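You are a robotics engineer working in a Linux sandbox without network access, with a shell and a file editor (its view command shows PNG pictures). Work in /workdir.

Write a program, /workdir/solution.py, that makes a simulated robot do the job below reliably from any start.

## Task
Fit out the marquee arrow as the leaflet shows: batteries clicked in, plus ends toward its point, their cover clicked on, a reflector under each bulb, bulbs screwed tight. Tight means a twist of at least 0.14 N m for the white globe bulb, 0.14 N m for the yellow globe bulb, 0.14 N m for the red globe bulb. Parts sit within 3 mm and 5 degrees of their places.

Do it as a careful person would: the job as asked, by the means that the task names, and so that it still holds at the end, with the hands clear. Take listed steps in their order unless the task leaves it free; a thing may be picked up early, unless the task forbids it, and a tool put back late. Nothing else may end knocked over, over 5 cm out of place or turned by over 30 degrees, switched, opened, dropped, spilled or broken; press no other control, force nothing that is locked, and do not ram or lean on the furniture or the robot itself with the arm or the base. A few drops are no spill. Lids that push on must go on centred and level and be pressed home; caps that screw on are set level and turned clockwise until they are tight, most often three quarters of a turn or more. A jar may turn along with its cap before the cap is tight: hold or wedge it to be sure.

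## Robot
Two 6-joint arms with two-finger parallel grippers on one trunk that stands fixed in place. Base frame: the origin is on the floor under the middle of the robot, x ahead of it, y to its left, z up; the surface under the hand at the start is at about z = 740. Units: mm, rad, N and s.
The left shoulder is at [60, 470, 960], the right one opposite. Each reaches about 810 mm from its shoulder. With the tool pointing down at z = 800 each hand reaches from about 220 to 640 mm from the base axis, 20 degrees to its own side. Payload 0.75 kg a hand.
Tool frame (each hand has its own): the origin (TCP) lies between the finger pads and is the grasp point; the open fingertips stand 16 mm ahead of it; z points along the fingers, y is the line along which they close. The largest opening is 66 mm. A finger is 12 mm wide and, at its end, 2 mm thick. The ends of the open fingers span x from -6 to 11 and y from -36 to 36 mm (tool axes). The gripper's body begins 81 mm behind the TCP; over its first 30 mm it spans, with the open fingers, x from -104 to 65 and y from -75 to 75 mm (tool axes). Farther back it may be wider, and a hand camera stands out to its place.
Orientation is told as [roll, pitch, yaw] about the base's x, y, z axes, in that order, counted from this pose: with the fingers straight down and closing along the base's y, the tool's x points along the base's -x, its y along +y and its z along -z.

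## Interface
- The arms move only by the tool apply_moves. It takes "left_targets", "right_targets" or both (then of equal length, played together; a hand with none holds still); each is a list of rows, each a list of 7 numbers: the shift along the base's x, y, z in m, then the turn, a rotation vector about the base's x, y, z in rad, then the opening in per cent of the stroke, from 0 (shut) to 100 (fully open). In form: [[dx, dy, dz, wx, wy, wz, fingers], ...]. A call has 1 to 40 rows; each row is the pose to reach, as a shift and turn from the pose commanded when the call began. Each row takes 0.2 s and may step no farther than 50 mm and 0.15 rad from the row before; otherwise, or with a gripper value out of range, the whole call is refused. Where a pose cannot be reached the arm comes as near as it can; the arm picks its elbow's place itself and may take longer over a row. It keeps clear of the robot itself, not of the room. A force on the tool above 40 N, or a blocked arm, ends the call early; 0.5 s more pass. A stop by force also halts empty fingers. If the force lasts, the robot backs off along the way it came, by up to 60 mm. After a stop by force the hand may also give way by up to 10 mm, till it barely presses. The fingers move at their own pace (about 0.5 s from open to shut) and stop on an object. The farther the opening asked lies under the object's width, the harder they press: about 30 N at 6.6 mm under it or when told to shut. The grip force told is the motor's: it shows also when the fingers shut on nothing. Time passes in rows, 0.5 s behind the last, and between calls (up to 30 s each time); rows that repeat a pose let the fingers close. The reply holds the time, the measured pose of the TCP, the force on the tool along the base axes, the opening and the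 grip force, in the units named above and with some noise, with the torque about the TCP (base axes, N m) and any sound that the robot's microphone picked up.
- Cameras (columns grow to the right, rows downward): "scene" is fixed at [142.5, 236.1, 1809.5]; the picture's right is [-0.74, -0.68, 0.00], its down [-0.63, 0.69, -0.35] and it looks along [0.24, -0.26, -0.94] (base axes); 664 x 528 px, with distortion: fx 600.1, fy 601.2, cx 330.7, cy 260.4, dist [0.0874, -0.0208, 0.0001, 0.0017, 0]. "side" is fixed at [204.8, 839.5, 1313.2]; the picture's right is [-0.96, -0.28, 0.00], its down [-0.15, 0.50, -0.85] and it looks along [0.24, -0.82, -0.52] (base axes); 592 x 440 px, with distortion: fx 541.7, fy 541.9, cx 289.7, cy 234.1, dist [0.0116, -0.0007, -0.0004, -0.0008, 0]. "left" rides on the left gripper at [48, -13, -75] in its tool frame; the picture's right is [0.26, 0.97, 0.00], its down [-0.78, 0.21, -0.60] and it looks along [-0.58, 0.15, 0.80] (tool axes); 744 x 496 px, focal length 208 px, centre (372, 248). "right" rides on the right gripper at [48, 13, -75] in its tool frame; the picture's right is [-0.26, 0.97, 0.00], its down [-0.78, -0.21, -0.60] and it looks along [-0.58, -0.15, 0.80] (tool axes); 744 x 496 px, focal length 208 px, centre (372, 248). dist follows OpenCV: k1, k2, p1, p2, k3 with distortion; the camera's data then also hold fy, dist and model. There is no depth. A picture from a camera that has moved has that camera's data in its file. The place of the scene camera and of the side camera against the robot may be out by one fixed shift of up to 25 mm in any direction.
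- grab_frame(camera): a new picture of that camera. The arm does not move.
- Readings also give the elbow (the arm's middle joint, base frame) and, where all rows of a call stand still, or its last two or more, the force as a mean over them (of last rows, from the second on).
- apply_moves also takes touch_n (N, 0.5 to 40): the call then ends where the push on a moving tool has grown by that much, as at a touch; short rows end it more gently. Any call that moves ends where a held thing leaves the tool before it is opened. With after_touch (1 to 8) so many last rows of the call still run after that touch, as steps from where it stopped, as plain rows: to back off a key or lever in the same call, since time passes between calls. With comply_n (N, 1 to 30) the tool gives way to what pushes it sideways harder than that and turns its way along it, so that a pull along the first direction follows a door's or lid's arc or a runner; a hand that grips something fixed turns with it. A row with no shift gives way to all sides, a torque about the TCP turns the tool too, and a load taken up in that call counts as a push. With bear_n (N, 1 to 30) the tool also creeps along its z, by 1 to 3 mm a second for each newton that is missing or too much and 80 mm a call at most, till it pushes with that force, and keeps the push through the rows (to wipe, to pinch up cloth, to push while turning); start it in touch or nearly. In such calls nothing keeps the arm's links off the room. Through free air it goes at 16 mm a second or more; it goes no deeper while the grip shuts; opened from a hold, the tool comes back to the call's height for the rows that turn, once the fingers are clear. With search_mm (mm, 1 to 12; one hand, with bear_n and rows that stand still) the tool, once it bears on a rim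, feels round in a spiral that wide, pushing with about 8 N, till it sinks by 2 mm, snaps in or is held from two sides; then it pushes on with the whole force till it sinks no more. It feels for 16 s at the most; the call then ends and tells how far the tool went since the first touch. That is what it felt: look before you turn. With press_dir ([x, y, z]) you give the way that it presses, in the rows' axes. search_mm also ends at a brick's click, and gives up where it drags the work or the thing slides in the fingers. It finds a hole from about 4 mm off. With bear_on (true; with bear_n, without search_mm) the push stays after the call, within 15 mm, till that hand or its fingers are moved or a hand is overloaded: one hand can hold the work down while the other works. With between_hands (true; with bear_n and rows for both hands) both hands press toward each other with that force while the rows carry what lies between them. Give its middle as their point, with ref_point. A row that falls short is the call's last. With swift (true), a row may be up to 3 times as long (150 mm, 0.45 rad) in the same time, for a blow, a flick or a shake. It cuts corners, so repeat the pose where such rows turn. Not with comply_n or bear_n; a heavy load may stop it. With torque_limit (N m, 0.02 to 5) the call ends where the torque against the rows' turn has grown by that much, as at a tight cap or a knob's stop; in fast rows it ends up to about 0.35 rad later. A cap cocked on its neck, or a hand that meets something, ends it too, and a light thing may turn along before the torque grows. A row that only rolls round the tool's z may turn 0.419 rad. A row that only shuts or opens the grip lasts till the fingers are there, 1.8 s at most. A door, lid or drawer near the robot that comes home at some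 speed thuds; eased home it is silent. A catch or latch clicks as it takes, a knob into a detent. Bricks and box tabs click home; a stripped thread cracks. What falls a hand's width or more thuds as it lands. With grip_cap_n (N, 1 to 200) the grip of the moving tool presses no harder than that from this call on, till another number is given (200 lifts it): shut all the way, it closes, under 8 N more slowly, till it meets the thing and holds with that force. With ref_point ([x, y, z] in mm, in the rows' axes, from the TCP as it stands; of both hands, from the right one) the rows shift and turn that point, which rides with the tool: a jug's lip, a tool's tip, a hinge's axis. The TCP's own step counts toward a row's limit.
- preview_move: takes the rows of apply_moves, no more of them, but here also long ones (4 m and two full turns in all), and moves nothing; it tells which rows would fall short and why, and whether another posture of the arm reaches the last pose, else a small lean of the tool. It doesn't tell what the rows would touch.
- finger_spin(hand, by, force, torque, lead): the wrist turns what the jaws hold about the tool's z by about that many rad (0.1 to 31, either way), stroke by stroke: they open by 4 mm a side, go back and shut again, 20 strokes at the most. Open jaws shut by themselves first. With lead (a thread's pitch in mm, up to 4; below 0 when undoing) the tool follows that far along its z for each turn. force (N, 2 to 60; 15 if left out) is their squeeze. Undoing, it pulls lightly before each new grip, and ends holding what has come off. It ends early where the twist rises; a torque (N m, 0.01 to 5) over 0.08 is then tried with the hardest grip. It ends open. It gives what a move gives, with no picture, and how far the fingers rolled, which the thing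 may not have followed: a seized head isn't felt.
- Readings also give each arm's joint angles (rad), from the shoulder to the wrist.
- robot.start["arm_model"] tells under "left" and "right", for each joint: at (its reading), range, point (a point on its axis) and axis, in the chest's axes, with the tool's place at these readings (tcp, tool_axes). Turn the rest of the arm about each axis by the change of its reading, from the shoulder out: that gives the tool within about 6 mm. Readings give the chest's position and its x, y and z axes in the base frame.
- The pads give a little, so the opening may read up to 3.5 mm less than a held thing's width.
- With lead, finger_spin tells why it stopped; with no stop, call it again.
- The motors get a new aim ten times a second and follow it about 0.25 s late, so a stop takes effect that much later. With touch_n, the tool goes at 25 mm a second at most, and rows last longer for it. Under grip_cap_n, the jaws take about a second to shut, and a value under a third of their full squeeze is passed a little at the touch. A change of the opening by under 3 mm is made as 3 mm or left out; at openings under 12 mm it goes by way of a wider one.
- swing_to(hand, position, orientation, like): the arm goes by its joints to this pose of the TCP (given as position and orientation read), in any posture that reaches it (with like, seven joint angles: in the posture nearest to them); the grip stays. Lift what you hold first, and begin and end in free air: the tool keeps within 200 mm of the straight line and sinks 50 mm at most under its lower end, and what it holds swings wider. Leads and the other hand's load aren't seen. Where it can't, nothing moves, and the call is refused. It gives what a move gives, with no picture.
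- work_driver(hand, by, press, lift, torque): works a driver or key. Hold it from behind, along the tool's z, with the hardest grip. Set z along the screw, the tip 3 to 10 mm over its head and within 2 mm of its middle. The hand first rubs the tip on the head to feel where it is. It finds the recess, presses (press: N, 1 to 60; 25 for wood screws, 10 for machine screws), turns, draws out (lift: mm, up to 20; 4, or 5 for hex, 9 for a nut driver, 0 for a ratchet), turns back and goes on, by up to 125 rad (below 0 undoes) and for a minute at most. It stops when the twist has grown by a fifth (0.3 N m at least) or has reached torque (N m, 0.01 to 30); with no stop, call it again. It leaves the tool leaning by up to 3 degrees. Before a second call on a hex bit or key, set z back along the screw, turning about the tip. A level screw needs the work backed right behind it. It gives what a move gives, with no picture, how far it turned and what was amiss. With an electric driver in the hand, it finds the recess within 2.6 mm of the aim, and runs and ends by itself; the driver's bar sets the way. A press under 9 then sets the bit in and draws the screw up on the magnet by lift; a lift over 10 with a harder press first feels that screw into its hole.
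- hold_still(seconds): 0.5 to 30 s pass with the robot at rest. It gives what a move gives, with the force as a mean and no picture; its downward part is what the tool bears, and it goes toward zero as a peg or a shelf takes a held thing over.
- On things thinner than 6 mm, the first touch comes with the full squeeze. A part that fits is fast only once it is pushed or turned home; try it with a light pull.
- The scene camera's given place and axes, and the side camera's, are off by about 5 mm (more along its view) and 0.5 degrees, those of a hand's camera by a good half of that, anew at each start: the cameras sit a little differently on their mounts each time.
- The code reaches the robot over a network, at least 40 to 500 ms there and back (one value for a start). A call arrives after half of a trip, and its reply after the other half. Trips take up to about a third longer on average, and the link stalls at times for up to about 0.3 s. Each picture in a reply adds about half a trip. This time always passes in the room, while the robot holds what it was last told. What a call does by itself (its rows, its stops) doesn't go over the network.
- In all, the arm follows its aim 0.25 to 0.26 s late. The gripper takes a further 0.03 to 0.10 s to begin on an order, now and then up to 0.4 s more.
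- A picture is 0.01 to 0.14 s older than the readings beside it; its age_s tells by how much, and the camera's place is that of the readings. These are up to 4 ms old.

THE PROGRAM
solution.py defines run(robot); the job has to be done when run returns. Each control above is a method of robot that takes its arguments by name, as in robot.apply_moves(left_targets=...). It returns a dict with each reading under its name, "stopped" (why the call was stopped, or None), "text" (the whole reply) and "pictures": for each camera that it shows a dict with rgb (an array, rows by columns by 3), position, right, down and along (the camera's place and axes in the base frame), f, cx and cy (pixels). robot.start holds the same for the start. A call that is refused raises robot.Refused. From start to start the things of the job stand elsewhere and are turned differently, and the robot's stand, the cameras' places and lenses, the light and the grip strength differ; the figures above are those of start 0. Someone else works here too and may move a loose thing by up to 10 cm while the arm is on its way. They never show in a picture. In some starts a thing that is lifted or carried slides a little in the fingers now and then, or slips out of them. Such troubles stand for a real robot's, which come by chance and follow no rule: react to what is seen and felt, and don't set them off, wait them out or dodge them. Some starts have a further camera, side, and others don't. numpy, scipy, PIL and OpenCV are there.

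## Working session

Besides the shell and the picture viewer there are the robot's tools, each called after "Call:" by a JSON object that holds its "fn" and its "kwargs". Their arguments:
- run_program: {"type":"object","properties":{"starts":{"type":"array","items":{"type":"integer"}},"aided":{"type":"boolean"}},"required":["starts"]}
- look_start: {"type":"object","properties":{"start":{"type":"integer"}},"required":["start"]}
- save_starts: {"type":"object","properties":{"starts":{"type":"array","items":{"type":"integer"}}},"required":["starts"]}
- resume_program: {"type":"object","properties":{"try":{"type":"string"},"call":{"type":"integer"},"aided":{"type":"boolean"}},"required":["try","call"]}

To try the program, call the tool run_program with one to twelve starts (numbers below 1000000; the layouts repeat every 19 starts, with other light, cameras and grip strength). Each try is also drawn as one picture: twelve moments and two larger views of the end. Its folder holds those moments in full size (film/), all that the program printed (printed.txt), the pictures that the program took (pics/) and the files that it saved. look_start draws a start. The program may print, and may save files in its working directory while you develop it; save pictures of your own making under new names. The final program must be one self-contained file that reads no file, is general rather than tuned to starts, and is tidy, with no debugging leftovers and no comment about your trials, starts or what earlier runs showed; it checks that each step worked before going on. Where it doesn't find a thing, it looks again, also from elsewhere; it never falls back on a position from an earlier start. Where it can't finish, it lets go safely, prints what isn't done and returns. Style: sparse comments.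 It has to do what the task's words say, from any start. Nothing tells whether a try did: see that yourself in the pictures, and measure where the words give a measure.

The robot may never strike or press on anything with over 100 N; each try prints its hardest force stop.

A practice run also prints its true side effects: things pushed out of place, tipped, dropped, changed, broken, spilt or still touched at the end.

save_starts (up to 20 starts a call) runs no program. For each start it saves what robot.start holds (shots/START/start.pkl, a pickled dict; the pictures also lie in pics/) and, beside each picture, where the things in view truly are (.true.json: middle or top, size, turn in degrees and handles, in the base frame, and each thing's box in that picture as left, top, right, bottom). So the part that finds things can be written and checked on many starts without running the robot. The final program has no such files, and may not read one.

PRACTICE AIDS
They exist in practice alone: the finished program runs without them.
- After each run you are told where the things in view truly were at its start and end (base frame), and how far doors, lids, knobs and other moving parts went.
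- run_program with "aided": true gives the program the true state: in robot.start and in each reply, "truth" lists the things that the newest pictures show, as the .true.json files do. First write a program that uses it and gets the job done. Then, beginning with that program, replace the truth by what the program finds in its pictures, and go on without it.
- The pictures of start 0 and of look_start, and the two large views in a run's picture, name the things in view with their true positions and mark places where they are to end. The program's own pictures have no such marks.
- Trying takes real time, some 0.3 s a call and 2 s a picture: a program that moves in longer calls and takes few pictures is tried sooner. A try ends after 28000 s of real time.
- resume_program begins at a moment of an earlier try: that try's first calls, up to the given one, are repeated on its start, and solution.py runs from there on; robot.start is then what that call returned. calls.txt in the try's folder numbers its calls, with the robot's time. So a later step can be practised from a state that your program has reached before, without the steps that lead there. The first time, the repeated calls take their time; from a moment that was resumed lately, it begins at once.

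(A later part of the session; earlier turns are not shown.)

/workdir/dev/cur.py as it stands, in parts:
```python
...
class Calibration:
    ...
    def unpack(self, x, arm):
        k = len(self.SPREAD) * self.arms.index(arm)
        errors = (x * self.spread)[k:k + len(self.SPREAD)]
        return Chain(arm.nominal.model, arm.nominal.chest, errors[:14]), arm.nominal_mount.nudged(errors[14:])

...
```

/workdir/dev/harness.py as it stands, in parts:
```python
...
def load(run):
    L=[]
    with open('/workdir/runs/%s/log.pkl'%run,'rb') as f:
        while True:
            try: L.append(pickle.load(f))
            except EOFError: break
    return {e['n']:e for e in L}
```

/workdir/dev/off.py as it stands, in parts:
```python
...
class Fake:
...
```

```bash
cd /workdir && cat src/b_see.py src/c_cal.py src/d_parts.py
```

```text
# ----------------------------------------------------------------- cameras

FINGER_EDGES = np.array([[[-2.8, 0.33, 12.55], [-23.94, 6.14, -45.87]],
                         [[8.1, 2.52, 15.19], [14.56, 16.15, -16.82]],
                         [[7.0, 0.12, 15.86], [0.52, 0.0, 15.6]],
                         [[-19.12, 7.75, -60.96], [-19.16, 7.74, -69.96]],
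                         [[18.63, 27.05, -60.08], [18.54, 27.14, -66.04]]])
FINGER_HULLS = [[[8, 0, 16], [8, 2.4, 16], [-1.6, 0, 16], [-1.6, 2.4, 16], [18.8, 5.5, -38],
                 [18.8, 25, -38], [-26.5, 6.5, -53], [-26.5, 27, -53], [-24, 7, -59], [18, 7, -59]],
                [[x, y, z] for y in (6, 28) for x, z in
                 ((19, -37), (24.5, -43), (26.5, -49), (26, -54.5), (23, -58.5), (18.6, -60), (0, -50))],
                [[x, y, z] for x in (-19.2, 18.7) for y in (7.6, 27.2) for z in (-57, -72)]]

FEATURES = {'red': (1, -2, 1), 'green': (-1, 2, -1), 'wood': (1, 0, -1), 'silver': (-1.1, 0.1, 1.2), 'sheen': (-0.8, 0.3, 1.1),
            'bright': (0.3, 0.4, 0.3), 'dark': (-0.3, -0.4, -0.3)}


def strength(rgb, feature):
    """A colour, or a step in colour, as a number; the feature 'any' counts every difference."""
    if feature == 'any':
        colour = rgb - rgb.mean(-1, keepdims=True)
        return np.sqrt((rgb ** 2).mean(-1) + 4 * (colour ** 2).sum(-1))
    return rgb @ np.float32(FEATURES[feature])


def sample(image, uv):
    uv = np.asarray(uv, np.float32)
    count, width = uv.size // 2, int(uv.size ** 0.5) + 1
    square = np.resize(uv, (count // width + 1, width, 2))
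    values = cv2.remap(image, square, None, cv2.INTER_LINEAR, borderMode=cv2.BORDER_REPLICATE)
    return values.reshape((-1,) + image.shape[2:])[:count].reshape(uv.shape[:-1] + image.shape[2:])


class View:
    """One picture with its camera."""

    def __init__(self, picture):
        self.rgb = picture['rgb'].astype(np.float32)
        self.focal = vec(picture['f'], picture.get('fy', picture['f']))
        self.centre = vec(picture['cx'] - 0.5, picture['cy'])
        self.dist = picture.get('dist')
        u, _, v = np.linalg.svd(np.c_[picture['right'], picture['down'], picture['along']])
        self.pose = Pose(picture['position'], u @ v)
        self.arm = None

    def project(self, points, pose=None):
        pose = pose or self.pose
        local = (np.asarray(points, float) - pose.p) @ pose.R
        xy = local[..., :2] / np.maximum(local[..., 2:], 1.0)
        if self.dist is not None:
            k1, k2, p1, p2, k3 = self.dist
            x, y = xy[..., 0], xy[..., 1]
            r = np.minimum(x * x + y * y, 2)
            g = 1 + r * (k1 + r * (k2 + r * k3))
            xy = np.stack([x * g + 2 * p1 * x * y + p2 * (r + 2 * x * x),
                           y * g + 2 * p2 * x * y + p1 * (r + 2 * y * y)], -1)
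        return np.clip(xy * self.focal + self.centre, -9999, 9999)

    @cached_property
    def hidden(self):
        """Pixels at the picture's border or behind the fingers."""
        mask = np.ones(self.rgb.shape[:2], np.uint8)
        mask[3:-3, 3:-3] = 0
        if self.arm:
            mask[465:] = 1
            for side in (1, -1):
                for hull in FINGER_HULLS:
                    points = (np.array(hull) + [0, self.width / 2, 0]) * [1, side, 1]
                    uv = self.project(points, self.arm.mount).round().astype(np.int32)
                    cv2.fillConvexPoly(mask, cv2.convexHull(uv), 1)
        return cv2.dilate(mask, np.ones((5, 5), np.uint8))

    def within(self, frame):
        """The same picture, with its camera given in another frame."""
        view = copy.copy(self)
        view.pose = frame.inv * self.pose
        return view

    def past(self, part):
        """The same picture, with what a part in the hand covers hidden."""
        view = copy.copy(self)
        view.hidden = self.hidden.copy()
        uv = self.project(part.surface, self.arm.mount)
        cv2.fillConvexPoly(view.hidden, cv2.convexHull(uv.round().astype(np.int32)), 1)
        return view

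    def sees(self, points):
        return sample(self.hidden, self.project(points)) == 0

    @cached_property
    def gradients(self):
        smooth = cv2.GaussianBlur(self.rgb, (0, 0), 1.1)
        return [cv2.Sobel(smooth, -1, *order, ksize=1) for order in ((1, 0), (0, 1))]

    def edginess(self, points, tangents, outward, feature):
        """How much each point lies on such an edge, from -1 to 1; 0 where it is hidden."""
        uv = self.project(points)
        normals = unit(self.project(points + 0.1 * tangents) - uv)[..., ::-1] * [1, -1]
        normals *= np.sign(((self.project(points + 0.1 * outward) - uv) * normals).sum(-1, keepdims=True))
        across, down = (sample(gradient, uv) for gradient in self.gradients)
        fall = strength(-across * normals[..., :1] - down * normals[..., 1:], feature)
        slant = strength(across * normals[..., 1:] - down * normals[..., :1], feature)
        return np.tanh((fall - np.abs(slant)) / 16) * (sample(self.hidden, uv) == 0)


# ------------------------------------------------------------ edge fitting

def segment(a, b, outward, count, feature):
    """Edge points: (places, tangents, outward directions, the feature that is higher inside)."""
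    a, b = np.asarray(a, float), np.asarray(b, float)
    places = a + np.linspace(0, 1, count)[:, None] * (b - a)
    return places, np.tile(unit(b - a), (count, 1)), np.tile(outward, (count, 1)).astype(float), feature


def arc(centre, radius, angles, feature, outward=1.0, upward=0.0):
    radial = np.c_[np.cos(angles), np.sin(angles), np.zeros(len(angles))]
    return centre + radius * radial, np.cross(UP, radial), outward * radial + upward * UP, feature


def search_edges(view, feature, uv, normals, reach):
    """The strongest falling step of a feature along each normal: offset and strength."""
    steps = np.arange(-reach - 1, reach + 1.01, 0.5)
    along = normals[:, ::-1] * [1, -1]
    line = uv[:, None] + steps[:, None] * normals[:, None]
    profile = sum(sample(view.rgb, line + k * along[:, None]) for k in (-1, 0, 1)) / 3
    slope = strength(cv2.GaussianBlur(profile[:, :-2] - profile[:, 2:], (5, 1), 1.0), feature)
    steps = steps[1:-1]
    best = np.argmax((slope * (1 - 0.5 * (steps / reach) ** 2))[:, 1:-1], 1) + 1
    a, b, c = (slope[np.arange(len(best)), best + k] for k in (-1, 0, 1))
    offset = steps[best] + 0.5 * np.clip(0.5 * (a - c) / np.minimum(a - 2 * b + c, -1e-6), -1, 1)
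    return offset, b * ((b >= a) & (b >= c))


class Fit:
    """A model's pose from its edges in some pictures, held near a prior pose by spread."""

    def __init__(self, views, model, prior, spread, reaches=(8, 5, 3, 2), start=None, masked=True):
        self.pose, self.score, self.count, self.info = start or prior, 0.0, 0, np.zeros((6, 6))
        spread = np.asarray(spread, float)
        self.stiffness = np.linalg.inv(spread) if spread.ndim == 2 else np.diag(1 / spread ** 2)
        for reach in reaches:
            edges = [self.measure(view, model, reach, masked) for view in views]
            self.total = sum(total for _, total in edges)
            found = [(view, points) for view, (points, _) in zip(views, edges) if len(points)]
            if sum(len(points) for _, points in found) < 6:
                self.score, self.count = 0.0, 0
                return
            for scale in (reach / 2, reach / 4, max(reach / 6, 0.35)):
                misfit = self.step(found, prior, scale)
            self.count = int((np.abs(misfit) < 0.8).sum())
            self.score = self.count / self.total

    def measure(self, view, model, reach, masked):
        """Rows of model place, picture place and picture normal; and how many were looked for."""
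        found, total = [np.zeros((0, 7))], 0
        for places, tangents, outward, feature in model(self.pose.inv(view.pose.p)):
            world = self.pose(places)
            uv = view.project(world)
            along = unit(view.project(self.pose(places + 0.1 * tangents)) - uv)
            normals = along[:, ::-1] * [1, -1]
            normals *= np.sign(((view.project(self.pose(places + 0.1 * outward)) - uv) * normals).sum(1))[:, None]
            seen = view.sees(world) if masked else ((uv > 4) & (uv < vec(*view.rgb.shape[1::-1]) - 5)).all(1)
            if not seen.any():
                continue
            total += int(seen.sum())
            places, uv, normals = places[seen], uv[seen], normals[seen]
            offset, steepness = search_edges(view, feature, uv, normals, reach)
            targets = uv + offset[:, None] * normals
            good = steepness > 4
            if masked:
                good &= sample(view.hidden, targets) == 0
            found.append(np.c_[places, targets, normals][good])
        return np.vstack(found), total

    def step(self, found, prior, scale):
        misfit, J = [], []
        for view, points in found:
            world, targets, normals = self.pose(points[:, :3]), points[:, 3:5], points[:, 5:]
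            uv = view.project(world)
            slopes = np.stack([((view.project(world + 0.01 * e) - uv) * normals).sum(1) for e in np.eye(3)], 1) / 0.01
            misfit.append(((uv - targets) * normals).sum(1))
            J.append(np.c_[slopes, np.cross(world - self.pose.p, slopes)])
        misfit, J = np.concatenate(misfit), np.vstack(J)
        weights = 1 / (1 + (misfit / scale) ** 2) ** 2 / max(0.6, scale) ** 2
        self.info = J.T @ (weights[:, None] * J)
        pull = J.T @ (weights * misfit) + self.stiffness @ self.pose.minus(prior)
        change = -np.linalg.solve(self.info + self.stiffness, pull)
        self.pose = self.pose.nudged(change)
        return misfit + J @ change

    @property
    def doubt(self):
        return np.sqrt(np.diag(np.linalg.inv(self.info + self.stiffness)))


def finger_model(width):
    outward = [[-1, 0, 0], [1, 1, 0], [0, 0, 1], [-1, 0, 0], [1, 1, 0]]
    edges = []
    for side in (vec(1, 1, 1), vec(1, -1, 1)):
        for ends, out, count in zip(FINGER_EDGES + [0, width / 2, 0], outward, (14, 12, 4, 6, 4)):
            edges.append(segment(*(ends * side), side * out, count, 'dark'))
    return lambda eye: edges


# --------------------------------------------------------------- the arrow

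OUTLINE = np.array([[-190, -46.9], [15.2, -46.9], [15.2, -114.75], [190, 0],
                    [15.2, 114.75], [15.2, 46.9], [-190, 46.9]])
ARROW_FOOT, WALL, WALL_TOP, FLOOR = TABLE + 2, 2.7, 19.9, 3.3
SOCKETS = np.array([[-67.9, 0, 0], [2.15, 0, 0], [56.2, 44.95, 0], [56.2, -44.95, 0], [112.2, 0, 0]])
BULBS = ('white', 'white', 'yellow', 'yellow', 'red')
SOCKET_RADIUS, SOCKET_TOP = 9.35, 21.8
HOLDER = vec(-138, 0, 0)
SLOT_PITCH = 18.2


def walls():
    for a, b in zip(OUTLINE, np.roll(OUTLINE, -1, 0)):
        along = unit(np.r_[b - a, 0])
        yield np.r_[a, 0], np.r_[b, 0], along, np.cross(along, UP)


def tube_edges(eye, foot, radius, height, feature, count=9):
    """Outline of an upright cylinder."""
    facing = heading(eye - foot)
    half = math.acos(min(1, radius / norm((eye - foot)[:2])))
    return [arc(foot, radius, facing + half * np.linspace(-0.85, 0.85, count), feature),
            arc(foot + height * UP, radius, facing + math.pi + (math.pi - half) * np.linspace(-0.9, 0.9, count), feature)]


def arrow_model(fitted=()):
    """Outline of the red walls and of the sockets, as far as no fitted part hides them."""
    def edges(eye):
        parts = []
        for a, b, along, out in walls():
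            ahead = (eye - a) @ out
            a, b, count = a + 6 * along, b - 6 * along, int(norm(b - a) / 6)
            outer = UP * (0 if ahead > 0 else WALL_TOP)
            inner = UP * (FLOOR if ahead < -WALL else WALL_TOP) - WALL * out
            parts += [segment(a + outer, b + outer, out, count, 'red'), segment(a + inner, b + inner, -out, count, 'red')]
        for k, socket in enumerate(SOCKETS):
            hidden = (('reflector', k) in fitted) + ((BULBS[k], k) in fitted)
            parts += tube_edges(eye, socket + FLOOR * UP, SOCKET_RADIUS, SOCKET_TOP - FLOOR, 'dark', 6)[hidden:]
        return merged(parts)
    return edges


def merged(parts):
    features = sorted({part[3] for part in parts})
    return [(*(np.vstack([part[k] for part in parts if part[3] == feature]) for k in range(3)), feature)
            for feature in features]


# ------------------------------------------------------------- calibration

class Calibration:
    """Estimates an arm's joint zeros and its camera's mount from views of the arrow and the fingers."""

    SPREAD = np.r_[0.02, 0.015, 0.015, 0.04, 0.03, 0.06, 3, 3, 3, 0.004, 0.004, 1, 1, 1, 3, 3, 3, 0.004, 0.004, 0.004]
    SCATTER = vec(0.3, 0.3, 0.3, 0.0012, 0.0012, 0.0012)

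    def __init__(self, arms, arrow):
        self.arms, self.guess = arms, vec(*arrow.p[:2], arrow.yaw)
        self.spread = np.r_[np.tile(self.SPREAD, len(arms)), 20, 20, 0.03]
        self.x = np.zeros(len(self.spread))
        self.cov = np.eye(len(self.x))
        self.sightings, self.fingers = [], []
        for arm in arms:
            arm.chain, arm.mount = arm.nominal, arm.nominal_mount

    def unpack(self, x, arm):
        k = len(self.SPREAD) * self.arms.index(arm)
        errors = (x * self.spread)[k:k + len(self.SPREAD)]
        return Chain(arm.nominal.model, arm.nominal.chest, errors[:14]), arm.nominal_mount.nudged(errors[14:])

    def arrow(self, x):
        return flat(*(self.guess + (x * self.spread)[-3:]), ARROW_FOOT)

    def misfits(self, x):
        parts = {arm: self.unpack(x, arm) for arm in self.arms}
        rows = []
        for arm, q, seen, weight in self.sightings:
            chain, mount = parts[arm]
            rows.append(weight @ seen.minus((chain.pose(q) * mount).inv * self.arrow(x)))
        for arm, seen, weight in self.fingers:
            rows.append(weight @ seen.minus(parts[arm][1].inv))
        return np.concatenate([row / (1 + row @ row / 60) ** 0.25 for row in rows] + [x])

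    def weight(self, fit, camera, scatter):
        """The fitted pose in the camera's frame, and the weight of an error in it."""
        turn = np.kron(np.eye(2), camera.R.T)
        cov = turn @ np.linalg.inv(fit.info + 1e-6 * np.eye(6)) @ turn.T
        seen = camera.inv * fit.pose
        lever = np.eye(6)
        lever[:3, 3:] = np.cross(np.eye(3), seen.p).T
        cov += lever @ np.diag(scatter ** 2) @ lever.T
        return seen, np.linalg.inv(np.linalg.cholesky(cov))

    def solve(self):
        result = least_squares(self.misfits, self.x, method='lm', xtol=1e-4, ftol=1e-4)
        self.x, self.cov = result.x, np.linalg.inv(result.jac.T @ result.jac)
        for arm in self.arms:
            arm.chain, arm.mount = self.unpack(self.x, arm)

    def add_fingers(self, view):
        arm = view.arm
        fit = Fit([view.within(view.pose * arm.mount.inv)], finger_model(view.width), Pose([0, 0, 0]), [3, 3, 3, 0.005, 0.005, 0.005],
                  (22, 14, 8, 4, 2), masked=False)
        if fit.score > 0.6:
            self.fingers.append((arm, *self.weight(fit, arm.mount, self.SCATTER / 2)))
            self.solve()
        return fit.score > 0.6

    def add_arrow(self, view):
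        def expected(x):
            chain, mount = self.unpack(x, view.arm)
            return view.pose * (chain.pose(view.q) * mount).inv * self.arrow(x)

        view.pose = view.arm.chain.pose(view.q) * view.arm.mount
        prior = expected(self.x)
        J = np.array([expected(self.x + 0.01 * e).minus(prior) for e in np.eye(len(self.x))]).T / 0.01
        cov = 2 * J @ self.cov @ J.T + np.diag((4 * self.SCATTER) ** 2)
        draws = np.random.default_rng(0).multivariate_normal(np.zeros(6), cov, 3000)
        middle = np.vstack([segment(a, b, out, 12, '')[0] - out * WALL / 2 + UP * 12 for a, b, _, out in walls()])
        turned = np.einsum('nij,kj->nki', Rotation.from_rotvec(draws[:, 3:]).as_matrix() @ prior.R, middle)
        redness = cv2.GaussianBlur(np.clip(strength(view.rgb, 'red'), 0, 50) * (view.hidden == 0), (0, 0), 2.0)
        scores = sample(redness, view.project(turned + prior.p + draws[:, None, :3])).sum(1)
        fits = [Fit([view], arrow_model(), prior, cov, (12, 8, 5, 3, 2), prior.nudged(draws[k]))
                for k in np.argsort(-scores)[:5]]
        fit = max(fits, key=lambda f: f.count)
        good = fit.score > 0.6 and fit.count > 80
        if good:
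            self.sightings.append((view.arm, view.q, *self.weight(fit, view.pose, self.SCATTER)))
            self.solve()
        return good


# --------------------------------------------------------------- the parts
# Frames: battery, z to its plus end from its middle; bulb, z away from its base from the
# globe's middle; reflector and cover, z up from the foot, the cover's x along its handle.

GLOBE, BULB_LENGTH = 20.0, 38.0
ROUND = np.linspace(0, 2 * math.pi, 36, endpoint=False)


def flanks(eye, radius, low, high, count, feature):
    """The two straight outlines of a cylinder along z, and the angles that face the eye."""
    facing, half = heading(eye), math.acos(min(1, radius / max(norm(eye[:2]), 1e-6)))
    radials = [rot_z(facing + side * half)[:, 0] for side in (1, -1)]
    lines = [segment(radius * r + low * UP, radius * r + high * UP, r, count, feature) for r in radials]
    return lines, facing + half * np.linspace(-0.75, 0.75, 7)


def battery_model(eye):
    green, facing = flanks(eye, 6.8, -22, 6, 10, 'green')
    white, _ = flanks(eye, 6.9, 11, 21, 4, 'any')
    ends = [arc(z * UP, 6.9, facing, feature, 0, up)
            for z, feature, up in ((8.2, 'green', 1), (-25, 'green', -1), (23.5, 'any', 1))]
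    return merged(green + white + ends)


def reflector_model(eye):
    return [arc(16 * UP, 24.1, ROUND, 'silver'), arc(3 * UP, 10, ROUND[::2], 'sheen', -1)]


def seated_reflector_model(eye):
    """Round its socket, a reflector mirrors it and looks dark within its rim."""
    return [arc(16 * UP, 24.1, ROUND, 'sheen'), arc(16 * UP, 22.4, ROUND, 'dark')]


def cover_model(eye):
    parts = []
    for s in (1, -1):
        z = 0 if s * eye[0] > 32.5 else 8.4
        parts += [segment([32.5 * s, -25, z], [32.5 * s, 25, z], [s, 0, 0], 14, 'dark'),
                  segment([-28, 28.3 * s, 8.4], [28, 28.3 * s, 8.4], [0, s, 0], 14, 'any')]
        if s * eye[0] > 23:
            parts.append(segment([15 * s, -4, 19.6], [15 * s, 4, 19.6], [s, 0, 0], 4, 'bright'))
        if s * eye[1] > 13:
            parts.append(segment([-13, 5.1 * s, 19.6], [13, 5.1 * s, 19.6], [0, s, 0], 8, 'bright'))
    return merged(parts)


def clear_of_globe(points, eye):
    """Which points the eye sees past a globe at the origin."""
    rays = unit(points - eye)
    depth = -(rays @ eye)
    return (np.linalg.norm(np.cross(rays, eye), axis=-1) > GLOBE + 0.5) | (np.linalg.norm(points - eye, axis=-1) < depth)


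def globe_model(eye):
    d = norm(eye)
    radius = GLOBE * math.sqrt(max(0.01, 1 - (GLOBE / d) ** 2))
    places, tangents, outward, feature = arc(UP * GLOBE ** 2 / d, radius, ROUND, 'any')
    R = turn_onto(UP, eye).T
    return [(places @ R, tangents @ R, outward @ R, feature)]


def bulb_model(eye):
    (places, tangents, outward, _), = globe_model(eye)
    bare = -outward[:, 2] < 0.8 * norm(unit(eye)[:2]) + 1.5 * max(0, unit(eye)[2] - 0.75)
    neck, facing = flanks(eye, 8.9, -19.5, -24, 4, 'any')
    base, _ = flanks(eye, 5.8, -26.5, -34, 5, 'any')
    stem = merged(neck + base + [arc(-24.7 * UP, 8.9, facing, 'any', 0, -1)])[0]
    seen = clear_of_globe(stem[0], eye)
    return merged([(places[bare], tangents[bare], outward[bare], 'any'), (*(part[seen] for part in stem[:3]), 'any')])


def disc(radius, step=1.25):
    steps = np.arange(-int(radius / step), int(radius / step) + 1) * step
    return np.array([[x, y, 0] for x in steps for y in steps if math.hypot(x, y) <= radius])


def locate(views, model, guesses, shifts, spread):
    """The best fit of a model at one of some poses, moved by one of some shifts."""
    candidates = []
    for pose in guesses:
        scores = 0
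        for view in views:
            for places, tangents, outward, feature in model(pose.inv(view.pose.p)):
                scores += view.edginess(pose(places) + shifts[:, None], tangents @ pose.R.T, outward @ pose.R.T, feature).sum(1)
        candidates += [(scores[k], pose.shifted(shifts[k])) for k in np.argsort(-scores)[:2]]
    candidates.sort(key=lambda c: -c[0])
    fits = [Fit(views, model, pose, spread, (5, 3, 2, 2)) for _, pose in candidates[:4]]
    return max(fits, key=lambda fit: fit.count)


def bulb_axis(views, centre, near=UP, within=math.pi):
    """The direction from a bulb's base to its globe that best explains the pictures."""
    k = np.arange(4000) + 0.5
    z = 1 - 2 * k / len(k)
    axes = np.c_[np.sqrt(1 - z * z)[:, None] * np.c_[np.cos(2.39996 * k), np.sin(2.39996 * k)], z]
    axes = axes[axes @ near >= math.cos(within)][:, None]
    outline = np.array([(depth, side * radius) for side in (1, -1) for depth, radius in
                        ((20, 8.9), (22, 8.9), (24, 8.9), (27, 5.8), (29.5, 5.8), (32, 5.8), (34, 5.8))])
    neck = np.array([(depth, side) for depth in (19, 21.5, 24) for side in (-6, -2, 2, 6)])
    base = np.array([(depth, side) for depth in (28, 31, 34, 37) for side in (-3, 0, 3)])
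    scores = 0
    for view in views:
        eye = view.pose.p - centre
        ring = centre + 0.7 * globe_model(eye)[0][0]
        if not view.sees(ring).any():
            continue
        own = np.median(sample(view.rgb, view.project(ring[view.sees(ring)])), 0) + 8
        sideways = unit(np.cross(axes, eye))

        def at(spots):
            points = sideways * spots[:, 1:] - axes * spots[:, :1]
            beside = np.linalg.norm(np.cross(unit(points - eye), eye), axis=-1) > GLOBE + 0.7
            seen = view.sees(centre + points) & clear_of_globe(points, eye)
            return centre + points, seen & beside, seen & ~beside

        def alike(points):
            colours = sample(view.rgb, view.project(points)) + 8
            hue = np.linalg.norm(unit(colours) - unit(own), axis=-1)
            shade = np.minimum(np.log(colours.sum(-1) / own.sum()), 0)
            return np.exp(-(hue / 0.12) ** 2 - (shade / 0.4) ** 2)

        points, beside, before = at(outline)
        scores += ((view.edginess(points, axes, sideways, 'any') - 0.3) * (beside | before)).sum(1)
        points, beside, _ = at(neck)
        scores += ((alike(points) - 0.5) * beside).sum(1)
        points, beside, before = at(base)
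        ribs = np.abs(view.edginess(points, sideways, axes, 'bright'))
        scores += ((0.5 - alike(points)) * before + (ribs - 0.25) * (beside | before)).sum(1)
    return axes[np.argmax(scores), 0], float(np.max(scores))
```

```bash
cd /workdir && cat build.py sub.py trc; cat dev/off.py; cat dev/harness.py 2>/dev/null | head -80; cat dev/j.py; ls dev tmp | head -120
```

```text
"""python3 build.py            -> final solution.py
python3 build.py exp.py [resume_dir call] -> dev solution (dev/cur.py + harness + experiment)"""
import sys,glob,shutil
src=''.join(open(f).read() for f in sorted(glob.glob('/workdir/src/*.py')))
open('/workdir/dev/cur.py','w').write(src)
if len(sys.argv)==1:
    open('/workdir/solution.py','w').write(''.join(l for l in src.splitlines(True) if not l.rstrip().endswith('#D')))
elif sys.argv[1]!='-':
    exp=open(sys.argv[1]).read()
    res=sys.argv[2:] 
    open('/workdir/solution.py','w').write(f'''import sys
sys.path.insert(0,'/workdir/dev')
from cur import *
import cur, harness
from harness import checkpoint, restore, truth, P
RESUME={res!r}
{exp}
def run(robot):
    harness.launch(robot, main, RESUME)
''')
def sub(f,a,b,n=1):
    s=open(f).read(); assert s.count(a)>=1,(f,a); open(f,'w').write(s.replace(a,b) if n==0 else s.replace(a,b,n))
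A,B,C,D,E,F,G,H=['src/'+x for x in('a_core.py','b_see.py','c_cal.py','d_parts.py','e_survey.py','f_bench.py','g_hand.py','h_job.py')]
#!/bin/bash
# tr RUN [tail lines]
cat /workdir/runs/$1*/trace.txt | sed 's/\.0\([],]\)/\1/g; s/  */ /g; s/\[ /[/g; s/ \]/]/g' | cut -c1-${W:-230} | tail -${2:-1000}
import sys;sys.path.insert(0,'/workdir/dev');sys.path.insert(0,'/workdir/tmp')
from cur import *
import cur
from harness import load,unpack,Un
from mont import mont
np.set_printoptions(linewidth=220,suppress=True,precision=2)
class Fake:
    def __init__(s,L): s.start=unpack(L[min(L)]['r']);s.L=L
    def grab_frame(s,camera): return unpack(s.L[s.n]['r'])
def hand_view(fake,arm,n):
    k=max(k for k in fake.L if k<n and arm.name+'_position' in fake.L[k]['r']);arm.read(fake.L[k]['r']);fake.n=n;arm.robot=fake
    return arm.look()
def pics(L,cam): return [n for n,e in L.items() if e['name']=='grab_frame' and e['kw']['camera']==cam]
def bgr(v): return v.rgb[...,::-1].clip(0,255).astype(np.uint8).copy()
def draw(v,model,pose,im=None,s=1,col=(0,255,0)):
    if im is None: im=cv2.resize(bgr(v),None,fx=s,fy=s,interpolation=cv2.INTER_CUBIC)
    for places,*_ in model(pose.inv(v.pose.p)):
        for uv in v.project(pose(places)): cv2.circle(im,tuple((((uv+.5)*s-.5)*8).round().astype(int)),6,col,-1,cv2.LINE_AA,3)
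    return im
def ck(run,n): return Un(open(f'/workdir/runs/{run}/ck/{n}.pkl','rb')).load()
import pickle,cv2,numpy as np,time,traceback,io,os,glob,sys,shutil
np.set_printoptions(linewidth=200,suppress=True,precision=2)
H=None
def P(*a):
    if not isinstance(H,Proxy): return
    s=' '.join(('%.3g'%x if abs(x)<100 else '%.1f'%x) if isinstance(x,float) else str(x) for x in a)
    with open('trace.txt','a') as f: f.write('[%d] %s\n'%(H.n,s))
def pack(r):
    r=dict(r)
    if r.get('pictures'):
        r['pictures']={c:dict(p,rgb=cv2.imencode('.png',np.ascontiguousarray(p['rgb']),[cv2.IMWRITE_PNG_COMPRESSION,1])[1].tobytes()) for c,p in r['pictures'].items()}
    return r
def unpack(r):
    r=dict(r)
    if r.get('pictures'):
        r['pictures']={c:dict(p,rgb=cv2.imdecode(np.frombuffer(p['rgb'],np.uint8),1)) for c,p in r['pictures'].items()}
    return r
class Proxy:
    def __init__(s,robot,n=0):
        s.real=robot;s.start=robot.start;s.Refused=robot.Refused;s.n=n;s.truth=robot.start.get('truth')
        s.f=open('log.pkl','wb');s.put(dict(n=n,name='start',kw={},r=pack(robot.start)))
    def put(s,e): pickle.dump(e,s.f);s.f.flush()
    def __getattr__(s,name):
        if name.startswith('__'): raise AttributeError(name)
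        def call(**kw):
            r=getattr(s.real,name)(**kw);s.n+=1
            if r.get('truth') is not None: s.truth=r['truth']
            s.put(dict(n=s.n,name=name,kw=kw,r=pack(r)))
            if r.get('stopped'): P('stopped:',r['stopped'])
            for line in r.get('text','').split('\n'):
                if line and not line.startswith(('left','right','chest','time_s','stops so far')) and name!='grab_frame' and not (r.get('stopped') and r['stopped'] in line): P('  >',line[:260])
            return r
        return call
def truth(name=''):
    T=H.truth['things'] if isinstance(H.truth,dict) else H.truth
    return [t for t in T if name in t['name']]
def tb(name,near=None):
    if H is None or not getattr(H,'truth',None): return ''
    T=truth({'white':'white g','yellow':'yellow g','red':'red g','battery':'green b','reflector':'silver'}.get(name,name))
    if near is not None: T=sorted(T,key=lambda t:np.linalg.norm(np.array(t['centre'][:2])-near[:2]))[:1]
    return 'TRUE '+' | '.join('%s y%g t%g'%(t['centre'],t['yaw'],t['tilt']) for t in T)
class Pk(pickle.Pickler):
    def persistent_id(s,o): return 'robot' if isinstance(o,Proxy) else None
class Un(pickle.Unpickler):
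    def persistent_load(s,i): return H
def checkpoint(obj,label=''):
    if not isinstance(H,Proxy): return
    os.makedirs('ck',exist_ok=True)
    with open('ck/%d.pkl'%H.n,'wb') as f: Pk(f).dump(obj)
    P('checkpoint',label)
def restore(path=None):
    return Un(open(path or H.resume,'rb')).load()
def launch(robot,main,resume):
    global H
    H=Proxy(robot,int(resume[1]) if resume else 0)
    H.__dict__['resume']='/workdir/runs/%s/ck/%s.pkl'%tuple(resume[:2]) if resume else None
    shutil.copy('/workdir/dev/cur.py','cur.py.txt')
    t=time.time()
    try: main(H)
    except Exception:
        P(traceback.format_exc());print(traceback.format_exc()[-1500:])
    P('end; real %.0f s cpu %.0f s'%(time.time()-t,time.process_time()))
def load(run):
    L=[]
    with open('/workdir/runs/%s/log.pkl'%run,'rb') as f:
        while True:
            try: L.append(pickle.load(f))
            except EOFError: break
    return {e['n']:e for e in L}
def main(robot):
    job = restore() if RESUME else Job(robot)
    stop = int(RESUME[2]) if len(RESUME) > 2 else 14
    if RESUME[:2] == ['016_start4', '572']: job.bench.fitted.add(('reflector', 4))
    if job.bench and not hasattr(job.bench,'begun'): job.bench.begun=None
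    try:
        if stop < 14:
            for step in job.remaining[:stop]:
                checkpoint(job, step); job.insist(job.fit, *step)
            checkpoint(job, 'cut')
        else:
            job.work()
    except Trouble as t:
        P('GAVE UP', t, job.remaining)
    job.leave()
    P('time', job.hands[1].reply['time_s'], job.hands[0].reply['time_s'])
dev:
__pycache__
an1.py
an10.py
an11.py
an12.py
an2.py
an3.py
an4.py
an5.py
an6.py
an7.py
an8.py
an9.py
cam.py
common.py
cur.py
dims.py
e1.py
e2.py
e3.py
e4.py
e5.py
e6.py
e7.py
e8.py
edge.py
harness.py
j.py
jl.py
jt.py
kin.py
off.py
plot.py
poses.pkl
shots.py
t_cal.py

tmp:
a.png
a.py
b.png
lay.py
lay2.py
m.png
m1.png
m1.py
m_left.png
m_right.png
mont.py
q.py
q2.py
r1.txt
r2.txt
reg0.pkl
reg1.pkl
reg10.pkl
reg11.pkl
reg12.pkl
reg13.pkl
reg14.pkl
reg15.pkl
reg16.pkl
reg17.pkl
reg18.pkl
reg2.pkl
reg3.pkl
reg4.pkl
reg5.pkl
reg6.pkl
reg7.pkl
reg8.pkl
reg9.pkl
sc0.png
sc12.png
sc18.png
sc6.png
t_b.py
t_fr.py
t_gr.py
t_list.py
t_map.py
t_put.py
t_refl.py
t_route.py
tr.py
trays.pkl
```

```bash
cd /workdir && for s in 25 33; do echo == $s; W=200 ./trc 025_start$s | grep -n "TROUBLE" | head -20; done; W=200 ./trc 025_start25 | grep -n -E "listed|inspect|near|TROUBLE" | tail -50
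```

```text
== 25
317:[274] TROUBLE the reflector is not where it was seen
363:[290] TROUBLE the reflector is not where it was seen
456:[352] TROUBLE the reflector is not where it was seen
496:[368] TROUBLE the reflector is not where it was seen
536:[384] TROUBLE the reflector is not where it was seen
576:[400] TROUBLE the reflector is not where it was seen
616:[416] TROUBLE the reflector is not where it was seen
655:[430] TROUBLE a reflector cannot be gripped
694:[442] TROUBLE a reflector cannot be gripped
733:[454] TROUBLE a reflector cannot be gripped
772:[466] TROUBLE a reflector cannot be gripped
== 33
239:[424] TROUBLE the bulb is not in its socket
285:[521] TROUBLE the arrow is not where it was
340:[651] TROUBLE the arrow is not where it was
346:[660] TROUBLE the arrow is not where it was
352:[669] TROUBLE the arrow is not where it was
358:[678] TROUBLE the arrow is not where it was
364:[687] TROUBLE the arrow is not where it was
370:[696] TROUBLE the arrow is not where it was
376:[705] TROUBLE the arrow is not where it was
382:[714] TROUBLE the arrow is not where it was
388:[723] TROUBLE the arrow is not where it was
720:[448] listed white [629. -238. 758.] 0.886 TRUE [622, -233, 766] y-10 t156
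721:[451] listed white [449. -344. 784.] 0.997 TRUE [451, -349, 775] y88 t0
722:[451] listed red [489. -205. 762.] 0.973 TRUE [487, -204, 776] y74 t1
723:[451] listed yellow [534. -386. 784.] 0.972 TRUE [539, -386, 775] y88 t0
724:[451] listed yellow [448. -270. 784.] 0.97 TRUE [454, -269, 775] y88 t0
725:[451] listed white [629. -238. 758.] 0.886 TRUE [622, -233, 766] y-10 t156
726:[451] listed reflector [496. 10. 740.] 0.428 TRUE [490, -17, 753] y30 t0
727:[453] listed white [449. -344. 784.] 0.997 TRUE [451, -349, 775] y88 t0
728:[453] listed red [489. -205. 762.] 0.973 TRUE [487, -204, 776] y74 t1
729:[453] listed yellow [534. -386. 784.] 0.972 TRUE [539, -386, 775] y88 t0
730:[453] listed yellow [448. -270. 784.] 0.97 TRUE [454, -269, 775] y88 t0
731:[453] listed white [629. -238. 758.] 0.886 TRUE [622, -233, 766] y-10 t156
732:[453] listed reflector [496. 10. 740.] 0.428 TRUE [490, -17, 753] y30 t0
733:[454] TROUBLE a reflector cannot be gripped
736:[455] listed white [449. -344. 784.] 0.997 TRUE [451, -349, 775] y88 t0
737:[455] listed yellow [534. -386. 784.] 0.976 TRUE [539, -386, 775] y88 t0
738:[455] listed red [489. -205. 762.] 0.973 TRUE [487, -204, 776] y74 t1
739:[455] listed yellow [448. -270. 784.] 0.973 TRUE [454, -269, 775] y88 t0
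740:[455] listed white [418. 489. 762.] 0.659 TRUE [622, -233, 766] y-10 t156
741:[455] listed reflector [625. -230. 740.] 0.455 TRUE [490, -17, 753] y30 t0
743:[456] listed white [449. -344. 784.] 0.996 TRUE [451, -349, 775] y88 t0
744:[456] listed yellow [448. -270. 784.] 0.977 TRUE [454, -269, 775] y88 t0
745:[456] listed yellow [534. -386. 784.] 0.977 TRUE [539, -386, 775] y88 t0
746:[456] listed red [489. -205. 762.] 0.975 TRUE [487, -204, 776] y74 t1
747:[456] listed white [418. 489. 762.] 0.664 TRUE [622, -233, 766] y-10 t156
748:[456] listed reflector [625. -230. 740.] 0.448 TRUE [490, -17, 753] y30 t0
749:[458] listed white [449. -344. 784.] 0.996 TRUE [451, -349, 775] y88 t0
750:[458] listed yellow [448. -270. 784.] 0.977 TRUE [454, -269, 775] y88 t0
751:[458] listed yellow [534. -386. 784.] 0.977 TRUE [539, -386, 775] y88 t0
752:[458] listed red [489. -205. 762.] 0.975 TRUE [487, -204, 776] y74 t1
753:[458] listed white [667. 297. 758.] 0.769 TRUE [622, -233, 766] y-10 t156
754:[458] listed reflector [625. -230. 740.] 0.448 TRUE [490, -17, 753] y30 t0
755:[460] listed white [449. -344. 784.] 0.996 TRUE [451, -349, 775] y88 t0
756:[460] listed yellow [448. -270. 784.] 0.977 TRUE [454, -269, 775] y88 t0
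757:[460] listed yellow [534. -386. 784.] 0.977 TRUE [539, -386, 775] y88 t0
758:[460] listed red [489. -205. 762.] 0.975 TRUE [487, -204, 776] y74 t1
759:[460] listed white [630. -236. 758.] 0.854 TRUE [622, -233, 766] y-10 t156
760:[463] listed white [449. -344. 784.] 0.996 TRUE [451, -349, 775] y88 t0
761:[463] listed yellow [448. -270. 784.] 0.977 TRUE [454, -269, 775] y88 t0
762:[463] listed yellow [534. -386. 784.] 0.977 TRUE [539, -386, 775] y88 t0
763:[463] listed red [489. -205. 762.] 0.975 TRUE [487, -204, 776] y74 t1
764:[463] listed white [630. -236. 758.] 0.854 TRUE [622, -233, 766] y-10 t156
765:[463] listed reflector [493. 8. 740.] 0.427 TRUE [490, -17, 753] y30 t0
766:[465] listed white [449. -344. 784.] 0.996 TRUE [451, -349, 775] y88 t0
767:[465] listed yellow [448. -270. 784.] 0.977 TRUE [454, -269, 775] y88 t0
768:[465] listed yellow [534. -386. 784.] 0.977 TRUE [539, -386, 775] y88 t0
769:[465] listed red [489. -205. 762.] 0.975 TRUE [487, -204, 776] y74 t1
770:[465] listed white [630. -236. 758.] 0.854 TRUE [622, -233, 766] y-10 t156
771:[465] listed reflector [493. 8. 740.] 0.427 TRUE [490, -17, 753] y30 t0
772:[466] TROUBLE a reflector cannot be gripped
```

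```bash
cd /workdir && W=200 ./trc 025_start25 | sed -n '308,335p;440,456p' | grep -v -E "listed (white|yellow|red) \[(44|53|48|62|63)"; ls runs/025_start25/ runs/025_start25/film | head -40
```

```text
[269] listed reflector [485. 97. 740.] 0.587 TRUE [485, 73, 753] y-50 t0
[271] listed red [490. -204. 762.] 0.973 TRUE [487, -204, 776] y74 t1
[271] listed yellow [450. -270. 784.] 0.97 TRUE [454, -269, 775] y88 t0
[271] listed white [402. 484. 762.] 0.828 TRUE [622, -233, 766] y-10 t156
[271] listed reflector [433. 44. 740.] 0.607 TRUE [433, 24, 753] y89 t0
[271] listed reflector [485. 97. 740.] 0.587 TRUE [485, 73, 753] y-50 t0
[274] inspect reflector [435.1 31.66 744.71] [0. -0. 1.] from [2.3 -12.74 4.71] 0.111 6 TRUE [433, 24, 753] y89 t0
[274] TROUBLE the reflector is not where it was seen
[274] checkpoint trouble
[277] scene arrow (array([427.86, 24.9 , 0.07]), 0.6237113402061856) had [427.94 24.88 0.07] TRUE [432, 24, 752] y4 t0
[277] listed white [418. 489. 762.] 0.658 TRUE [622, -233, 766] y-10 t156
[277] listed reflector [410. 413. 744.] 0.535 TRUE [416, 412, 752] y96 t0
[277] listed reflector [625. -230. 740.] 0.458 TRUE [433, 24, 753] y89 t0
[278] scene arrow (array([427.99, 24.89, 0.07]), 0.615979381443299) had [427.86 24.9 0.07] TRUE [432, 24, 752] y4 t0
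[278] listed yellow [450. -270. 784.] 0.968 TRUE [454, -269, 775] y88 t0
[278] listed white [418. 489. 762.] 0.659 TRUE [622, -233, 766] y-10 t156
[278] listed reflector [410. 413. 744.] 0.553 TRUE [416, 412, 752] y96 t0
[278] listed reflector [625. -230. 740.] 0.467 TRUE [433, 24, 753] y89 t0
[344] listed white [716. -106. 758.] 0.69 TRUE [622, -233, 766] y-10 t156
[344] listed reflector [625. -230. 740.] 0.424 TRUE [490, -17, 753] y30 t0
[347] listed reflector [485. 97. 740.] 0.621 TRUE [484, 74, 753] y-50 t0
[349] listed white [402. 486. 762.] 0.819 TRUE [622, -233, 766] y-10 t156
[349] listed reflector [485. 97. 740.] 0.621 TRUE [484, 74, 753] y-50 t0
[352] inspect reflector [480.89 85.63 745.15] [0. -0. 1.] from [-4.51 -11.38 5.15] 0.13 7 TRUE [484, 74, 753] y-50 t0
[352] TROUBLE the reflector is not where it was seen
runs/025_start25/:
calls.txt
ck
cur.py.txt
film
film.png
log.pkl
pics
printed.txt
solution.py
trace.txt

runs/025_start25/film:
00_0s.png
01_51s.png
02_112s.png
03_182s.png
04_265s.png
05_383s.png
06_506s.png
07_555s.png
08_625s.png
09_656s.png
10_739s.png
11_787s.png
```

```bash
cd /workdir && cat tmp/mont.py; cat > tmp/a.py <<'E'
from off import *
L=load('025_start25');F=Fake(L)
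print([ (n,L[n]['kw']['camera']) for n in L if L[n]['name']=='grab_frame' and 255<n<280])
ims=[]
for n in [n for n in L if L[n]['name']=='grab_frame' and 258<n<275]:
    c=L[n]['kw']['camera']
    im=unpack(L[n]['r'])['pictures'][c]['rgb'][...,::-1]
    ims.append(cv2.resize(im,(660,470)))
while len(ims)%3: ims.append(ims[0]*0)
cv2.imwrite('tmp/a.png',np.vstack([np.hstack(ims[i:i+3]) for i in range(0,len(ims),3)]))
E
./py tmp/a.py;  W=200 ./trc 025_start25 | grep -n -E "listed reflector|inspect refl|seated refl" | head -50
```

```text
import cv2,sys,numpy as np
def mont(files,out,cols=2,scale=1.0,crop=None,label=True):
    ims=[]
    for f in files:
        im=cv2.imread(f) if isinstance(f,str) else f
        if crop: im=im[crop[1]:crop[3],crop[0]:crop[2]]
        if scale!=1: im=cv2.resize(im,None,fx=scale,fy=scale,interpolation=cv2.INTER_CUBIC if scale>1 else cv2.INTER_AREA)
        im=im.copy()
        if label and isinstance(f,str): cv2.putText(im,f.split('/')[-1][:-4],(4,14),0,0.5,(0,255,255),1)
        ims.append(im)
    h=max(i.shape[0] for i in ims);w=max(i.shape[1] for i in ims)
    ims=[np.pad(i,((0,h-i.shape[0]),(0,w-i.shape[1]),(0,0))) for i in ims]
    while len(ims)%cols: ims.append(np.zeros_like(ims[0]))
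    cv2.imwrite(out,np.vstack([np.hstack(ims[k:k+cols]) for k in range(0,len(ims),cols)]))
if __name__=='__main__':
    import argparse
    a=argparse.ArgumentParser();a.add_argument('f',nargs='+');a.add_argument('-c',type=int,default=2);a.add_argument('-s',type=float,default=1);a.add_argument('-r',default=None);a.add_argument('-o',default='/workdir/tmp/a.png')
    a=a.parse_args()
    mont(a.f,a.o,a.c,a.s,[int(x) for x in a.r.split(',')] if a.r else None)
[(260, 'left'), (262, 'scene'), (264, 'left'), (266, 'left'), (269, 'right'), (271, 'right'), (274, 'left'), (277, 'scene'), (278, 'scene')]
13:[32] listed reflector [420. 335. 744.] 0.618 TRUE [425, 335, 752] y96 t0
14:[32] listed reflector [412. 413. 744.] 0.61 TRUE [417, 412, 752] y96 t0
15:[32] listed reflector [404. 493. 744.] 0.588 TRUE [410, 490, 752] y96 t0
16:[32] listed reflector [510. 381. 744.] 0.563 TRUE [516, 380, 752] y96 t0
17:[32] listed reflector [625. -230. 740.] 0.378 TRUE [425, 335, 752] y96 t0
106:[159] listed reflector [378. 337. 744.] 0.669 TRUE [382, 336, 752] y96 t0
107:[159] listed reflector [402. 491. 744.] 0.595 TRUE [409, 490, 752] y96 t0
108:[159] listed reflector [410. 413. 744.] 0.55 TRUE [416, 412, 752] y96 t0
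109:[159] listed reflector [508. 381. 744.] 0.544 TRUE [515, 380, 752] y96 t0
110:[159] listed reflector [625. -230. 740.] 0.461 TRUE [382, 336, 752] y96 t0
116:[161] listed reflector [509. 380. 744.] 0.671 TRUE [515, 380, 752] y96 t0
117:[161] listed reflector [378. 337. 744.] 0.669 TRUE [382, 336, 752] y96 t0
118:[161] listed reflector [501. 466. 744.] 0.662 TRUE [507, 463, 752] y96 t0
119:[161] listed reflector [402. 491. 744.] 0.595 TRUE [409, 490, 752] y96 t0
120:[161] listed reflector [410. 413. 744.] 0.55 TRUE [416, 412, 752] y96 t0
126:[163] listed reflector [509. 380. 744.] 0.671 TRUE [515, 380, 752] y96 t0
127:[163] listed reflector [378. 337. 744.] 0.669 TRUE [382, 336, 752] y96 t0
128:[163] listed reflector [501. 466. 744.] 0.662 TRUE [507, 463, 752] y96 t0
129:[163] listed reflector [402. 491. 744.] 0.595 TRUE [409, 490, 752] y96 t0
130:[163] listed reflector [410. 413. 744.] 0.55 TRUE [416, 412, 752] y96 t0
136:[166] listed reflector [509. 380. 744.] 0.671 TRUE [515, 380, 752] y96 t0
137:[166] listed reflector [378. 337. 744.] 0.669 TRUE [382, 336, 752] y96 t0
138:[166] listed reflector [501. 466. 744.] 0.662 TRUE [507, 463, 752] y96 t0
139:[166] listed reflector [402. 491. 744.] 0.595 TRUE [409, 490, 752] y96 t0
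140:[166] listed reflector [643. -221. 740.] 0.578 TRUE [515, 380, 752] y96 t0
146:[168] listed reflector [509. 380. 744.] 0.671 TRUE [515, 380, 752] y96 t0
147:[168] listed reflector [378. 337. 744.] 0.669 TRUE [382, 336, 752] y96 t0
148:[168] listed reflector [501. 466. 744.] 0.662 TRUE [507, 463, 752] y96 t0
149:[168] listed reflector [402. 491. 744.] 0.595 TRUE [409, 490, 752] y96 t0
150:[168] listed reflector [643. -221. 740.] 0.578 TRUE [515, 380, 752] y96 t0
151:[171] inspect reflector [509.06 380.82 743.52] [0. 0. 1.] from [-0.33 0.66 -0.48] 0.981 53 TRUE [515, 380, 752] y96 t0
163:[191] seated reflector 0 [0.01 0.7 -0.25 5.14 2.19 0.02] 0.861 62 TRUE [364, 21, 753] y70 t0
171:[193] listed reflector [378. 337. 744.] 0.693 TRUE [382, 336, 752] y96 t0
172:[193] listed reflector [402. 491. 744.] 0.622 TRUE [409, 490, 752] y96 t0
173:[193] listed reflector [410. 411. 744.] 0.538 TRUE [416, 412, 752] y96 t0
174:[193] listed reflector [625. -230. 740.] 0.459 TRUE [364, 21, 753] y70 t0
180:[195] listed reflector [378. 337. 744.] 0.693 TRUE [382, 336, 752] y96 t0
181:[195] listed reflector [499. 466. 744.] 0.662 TRUE [507, 463, 752] y96 t0
182:[195] listed reflector [402. 491. 744.] 0.622 TRUE [409, 490, 752] y96 t0
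183:[195] listed reflector [410. 411. 744.] 0.538 TRUE [416, 412, 752] y96 t0
189:[197] listed reflector [378. 337. 744.] 0.693 TRUE [382, 336, 752] y96 t0
190:[197] listed reflector [499. 466. 744.] 0.662 TRUE [507, 463, 752] y96 t0
191:[197] listed reflector [402. 491. 744.] 0.622 TRUE [409, 490, 752] y96 t0
192:[197] listed reflector [410. 411. 744.] 0.538 TRUE [416, 412, 752] y96 t0
198:[200] listed reflector [378. 337. 744.] 0.693 TRUE [382, 336, 752] y96 t0
199:[200] listed reflector [499. 466. 744.] 0.662 TRUE [507, 463, 752] y96 t0
200:[200] listed reflector [402. 491. 744.] 0.622 TRUE [409, 490, 752] y96 t0
201:[200] listed reflector [410. 411. 744.] 0.538 TRUE [416, 412, 752] y96 t0
207:[202] listed reflector [378. 337. 744.] 0.693 TRUE [382, 336, 752] y96 t0
208:[202] listed reflector [499. 466. 744.] 0.662 TRUE [507, 463, 752] y96 t0
```

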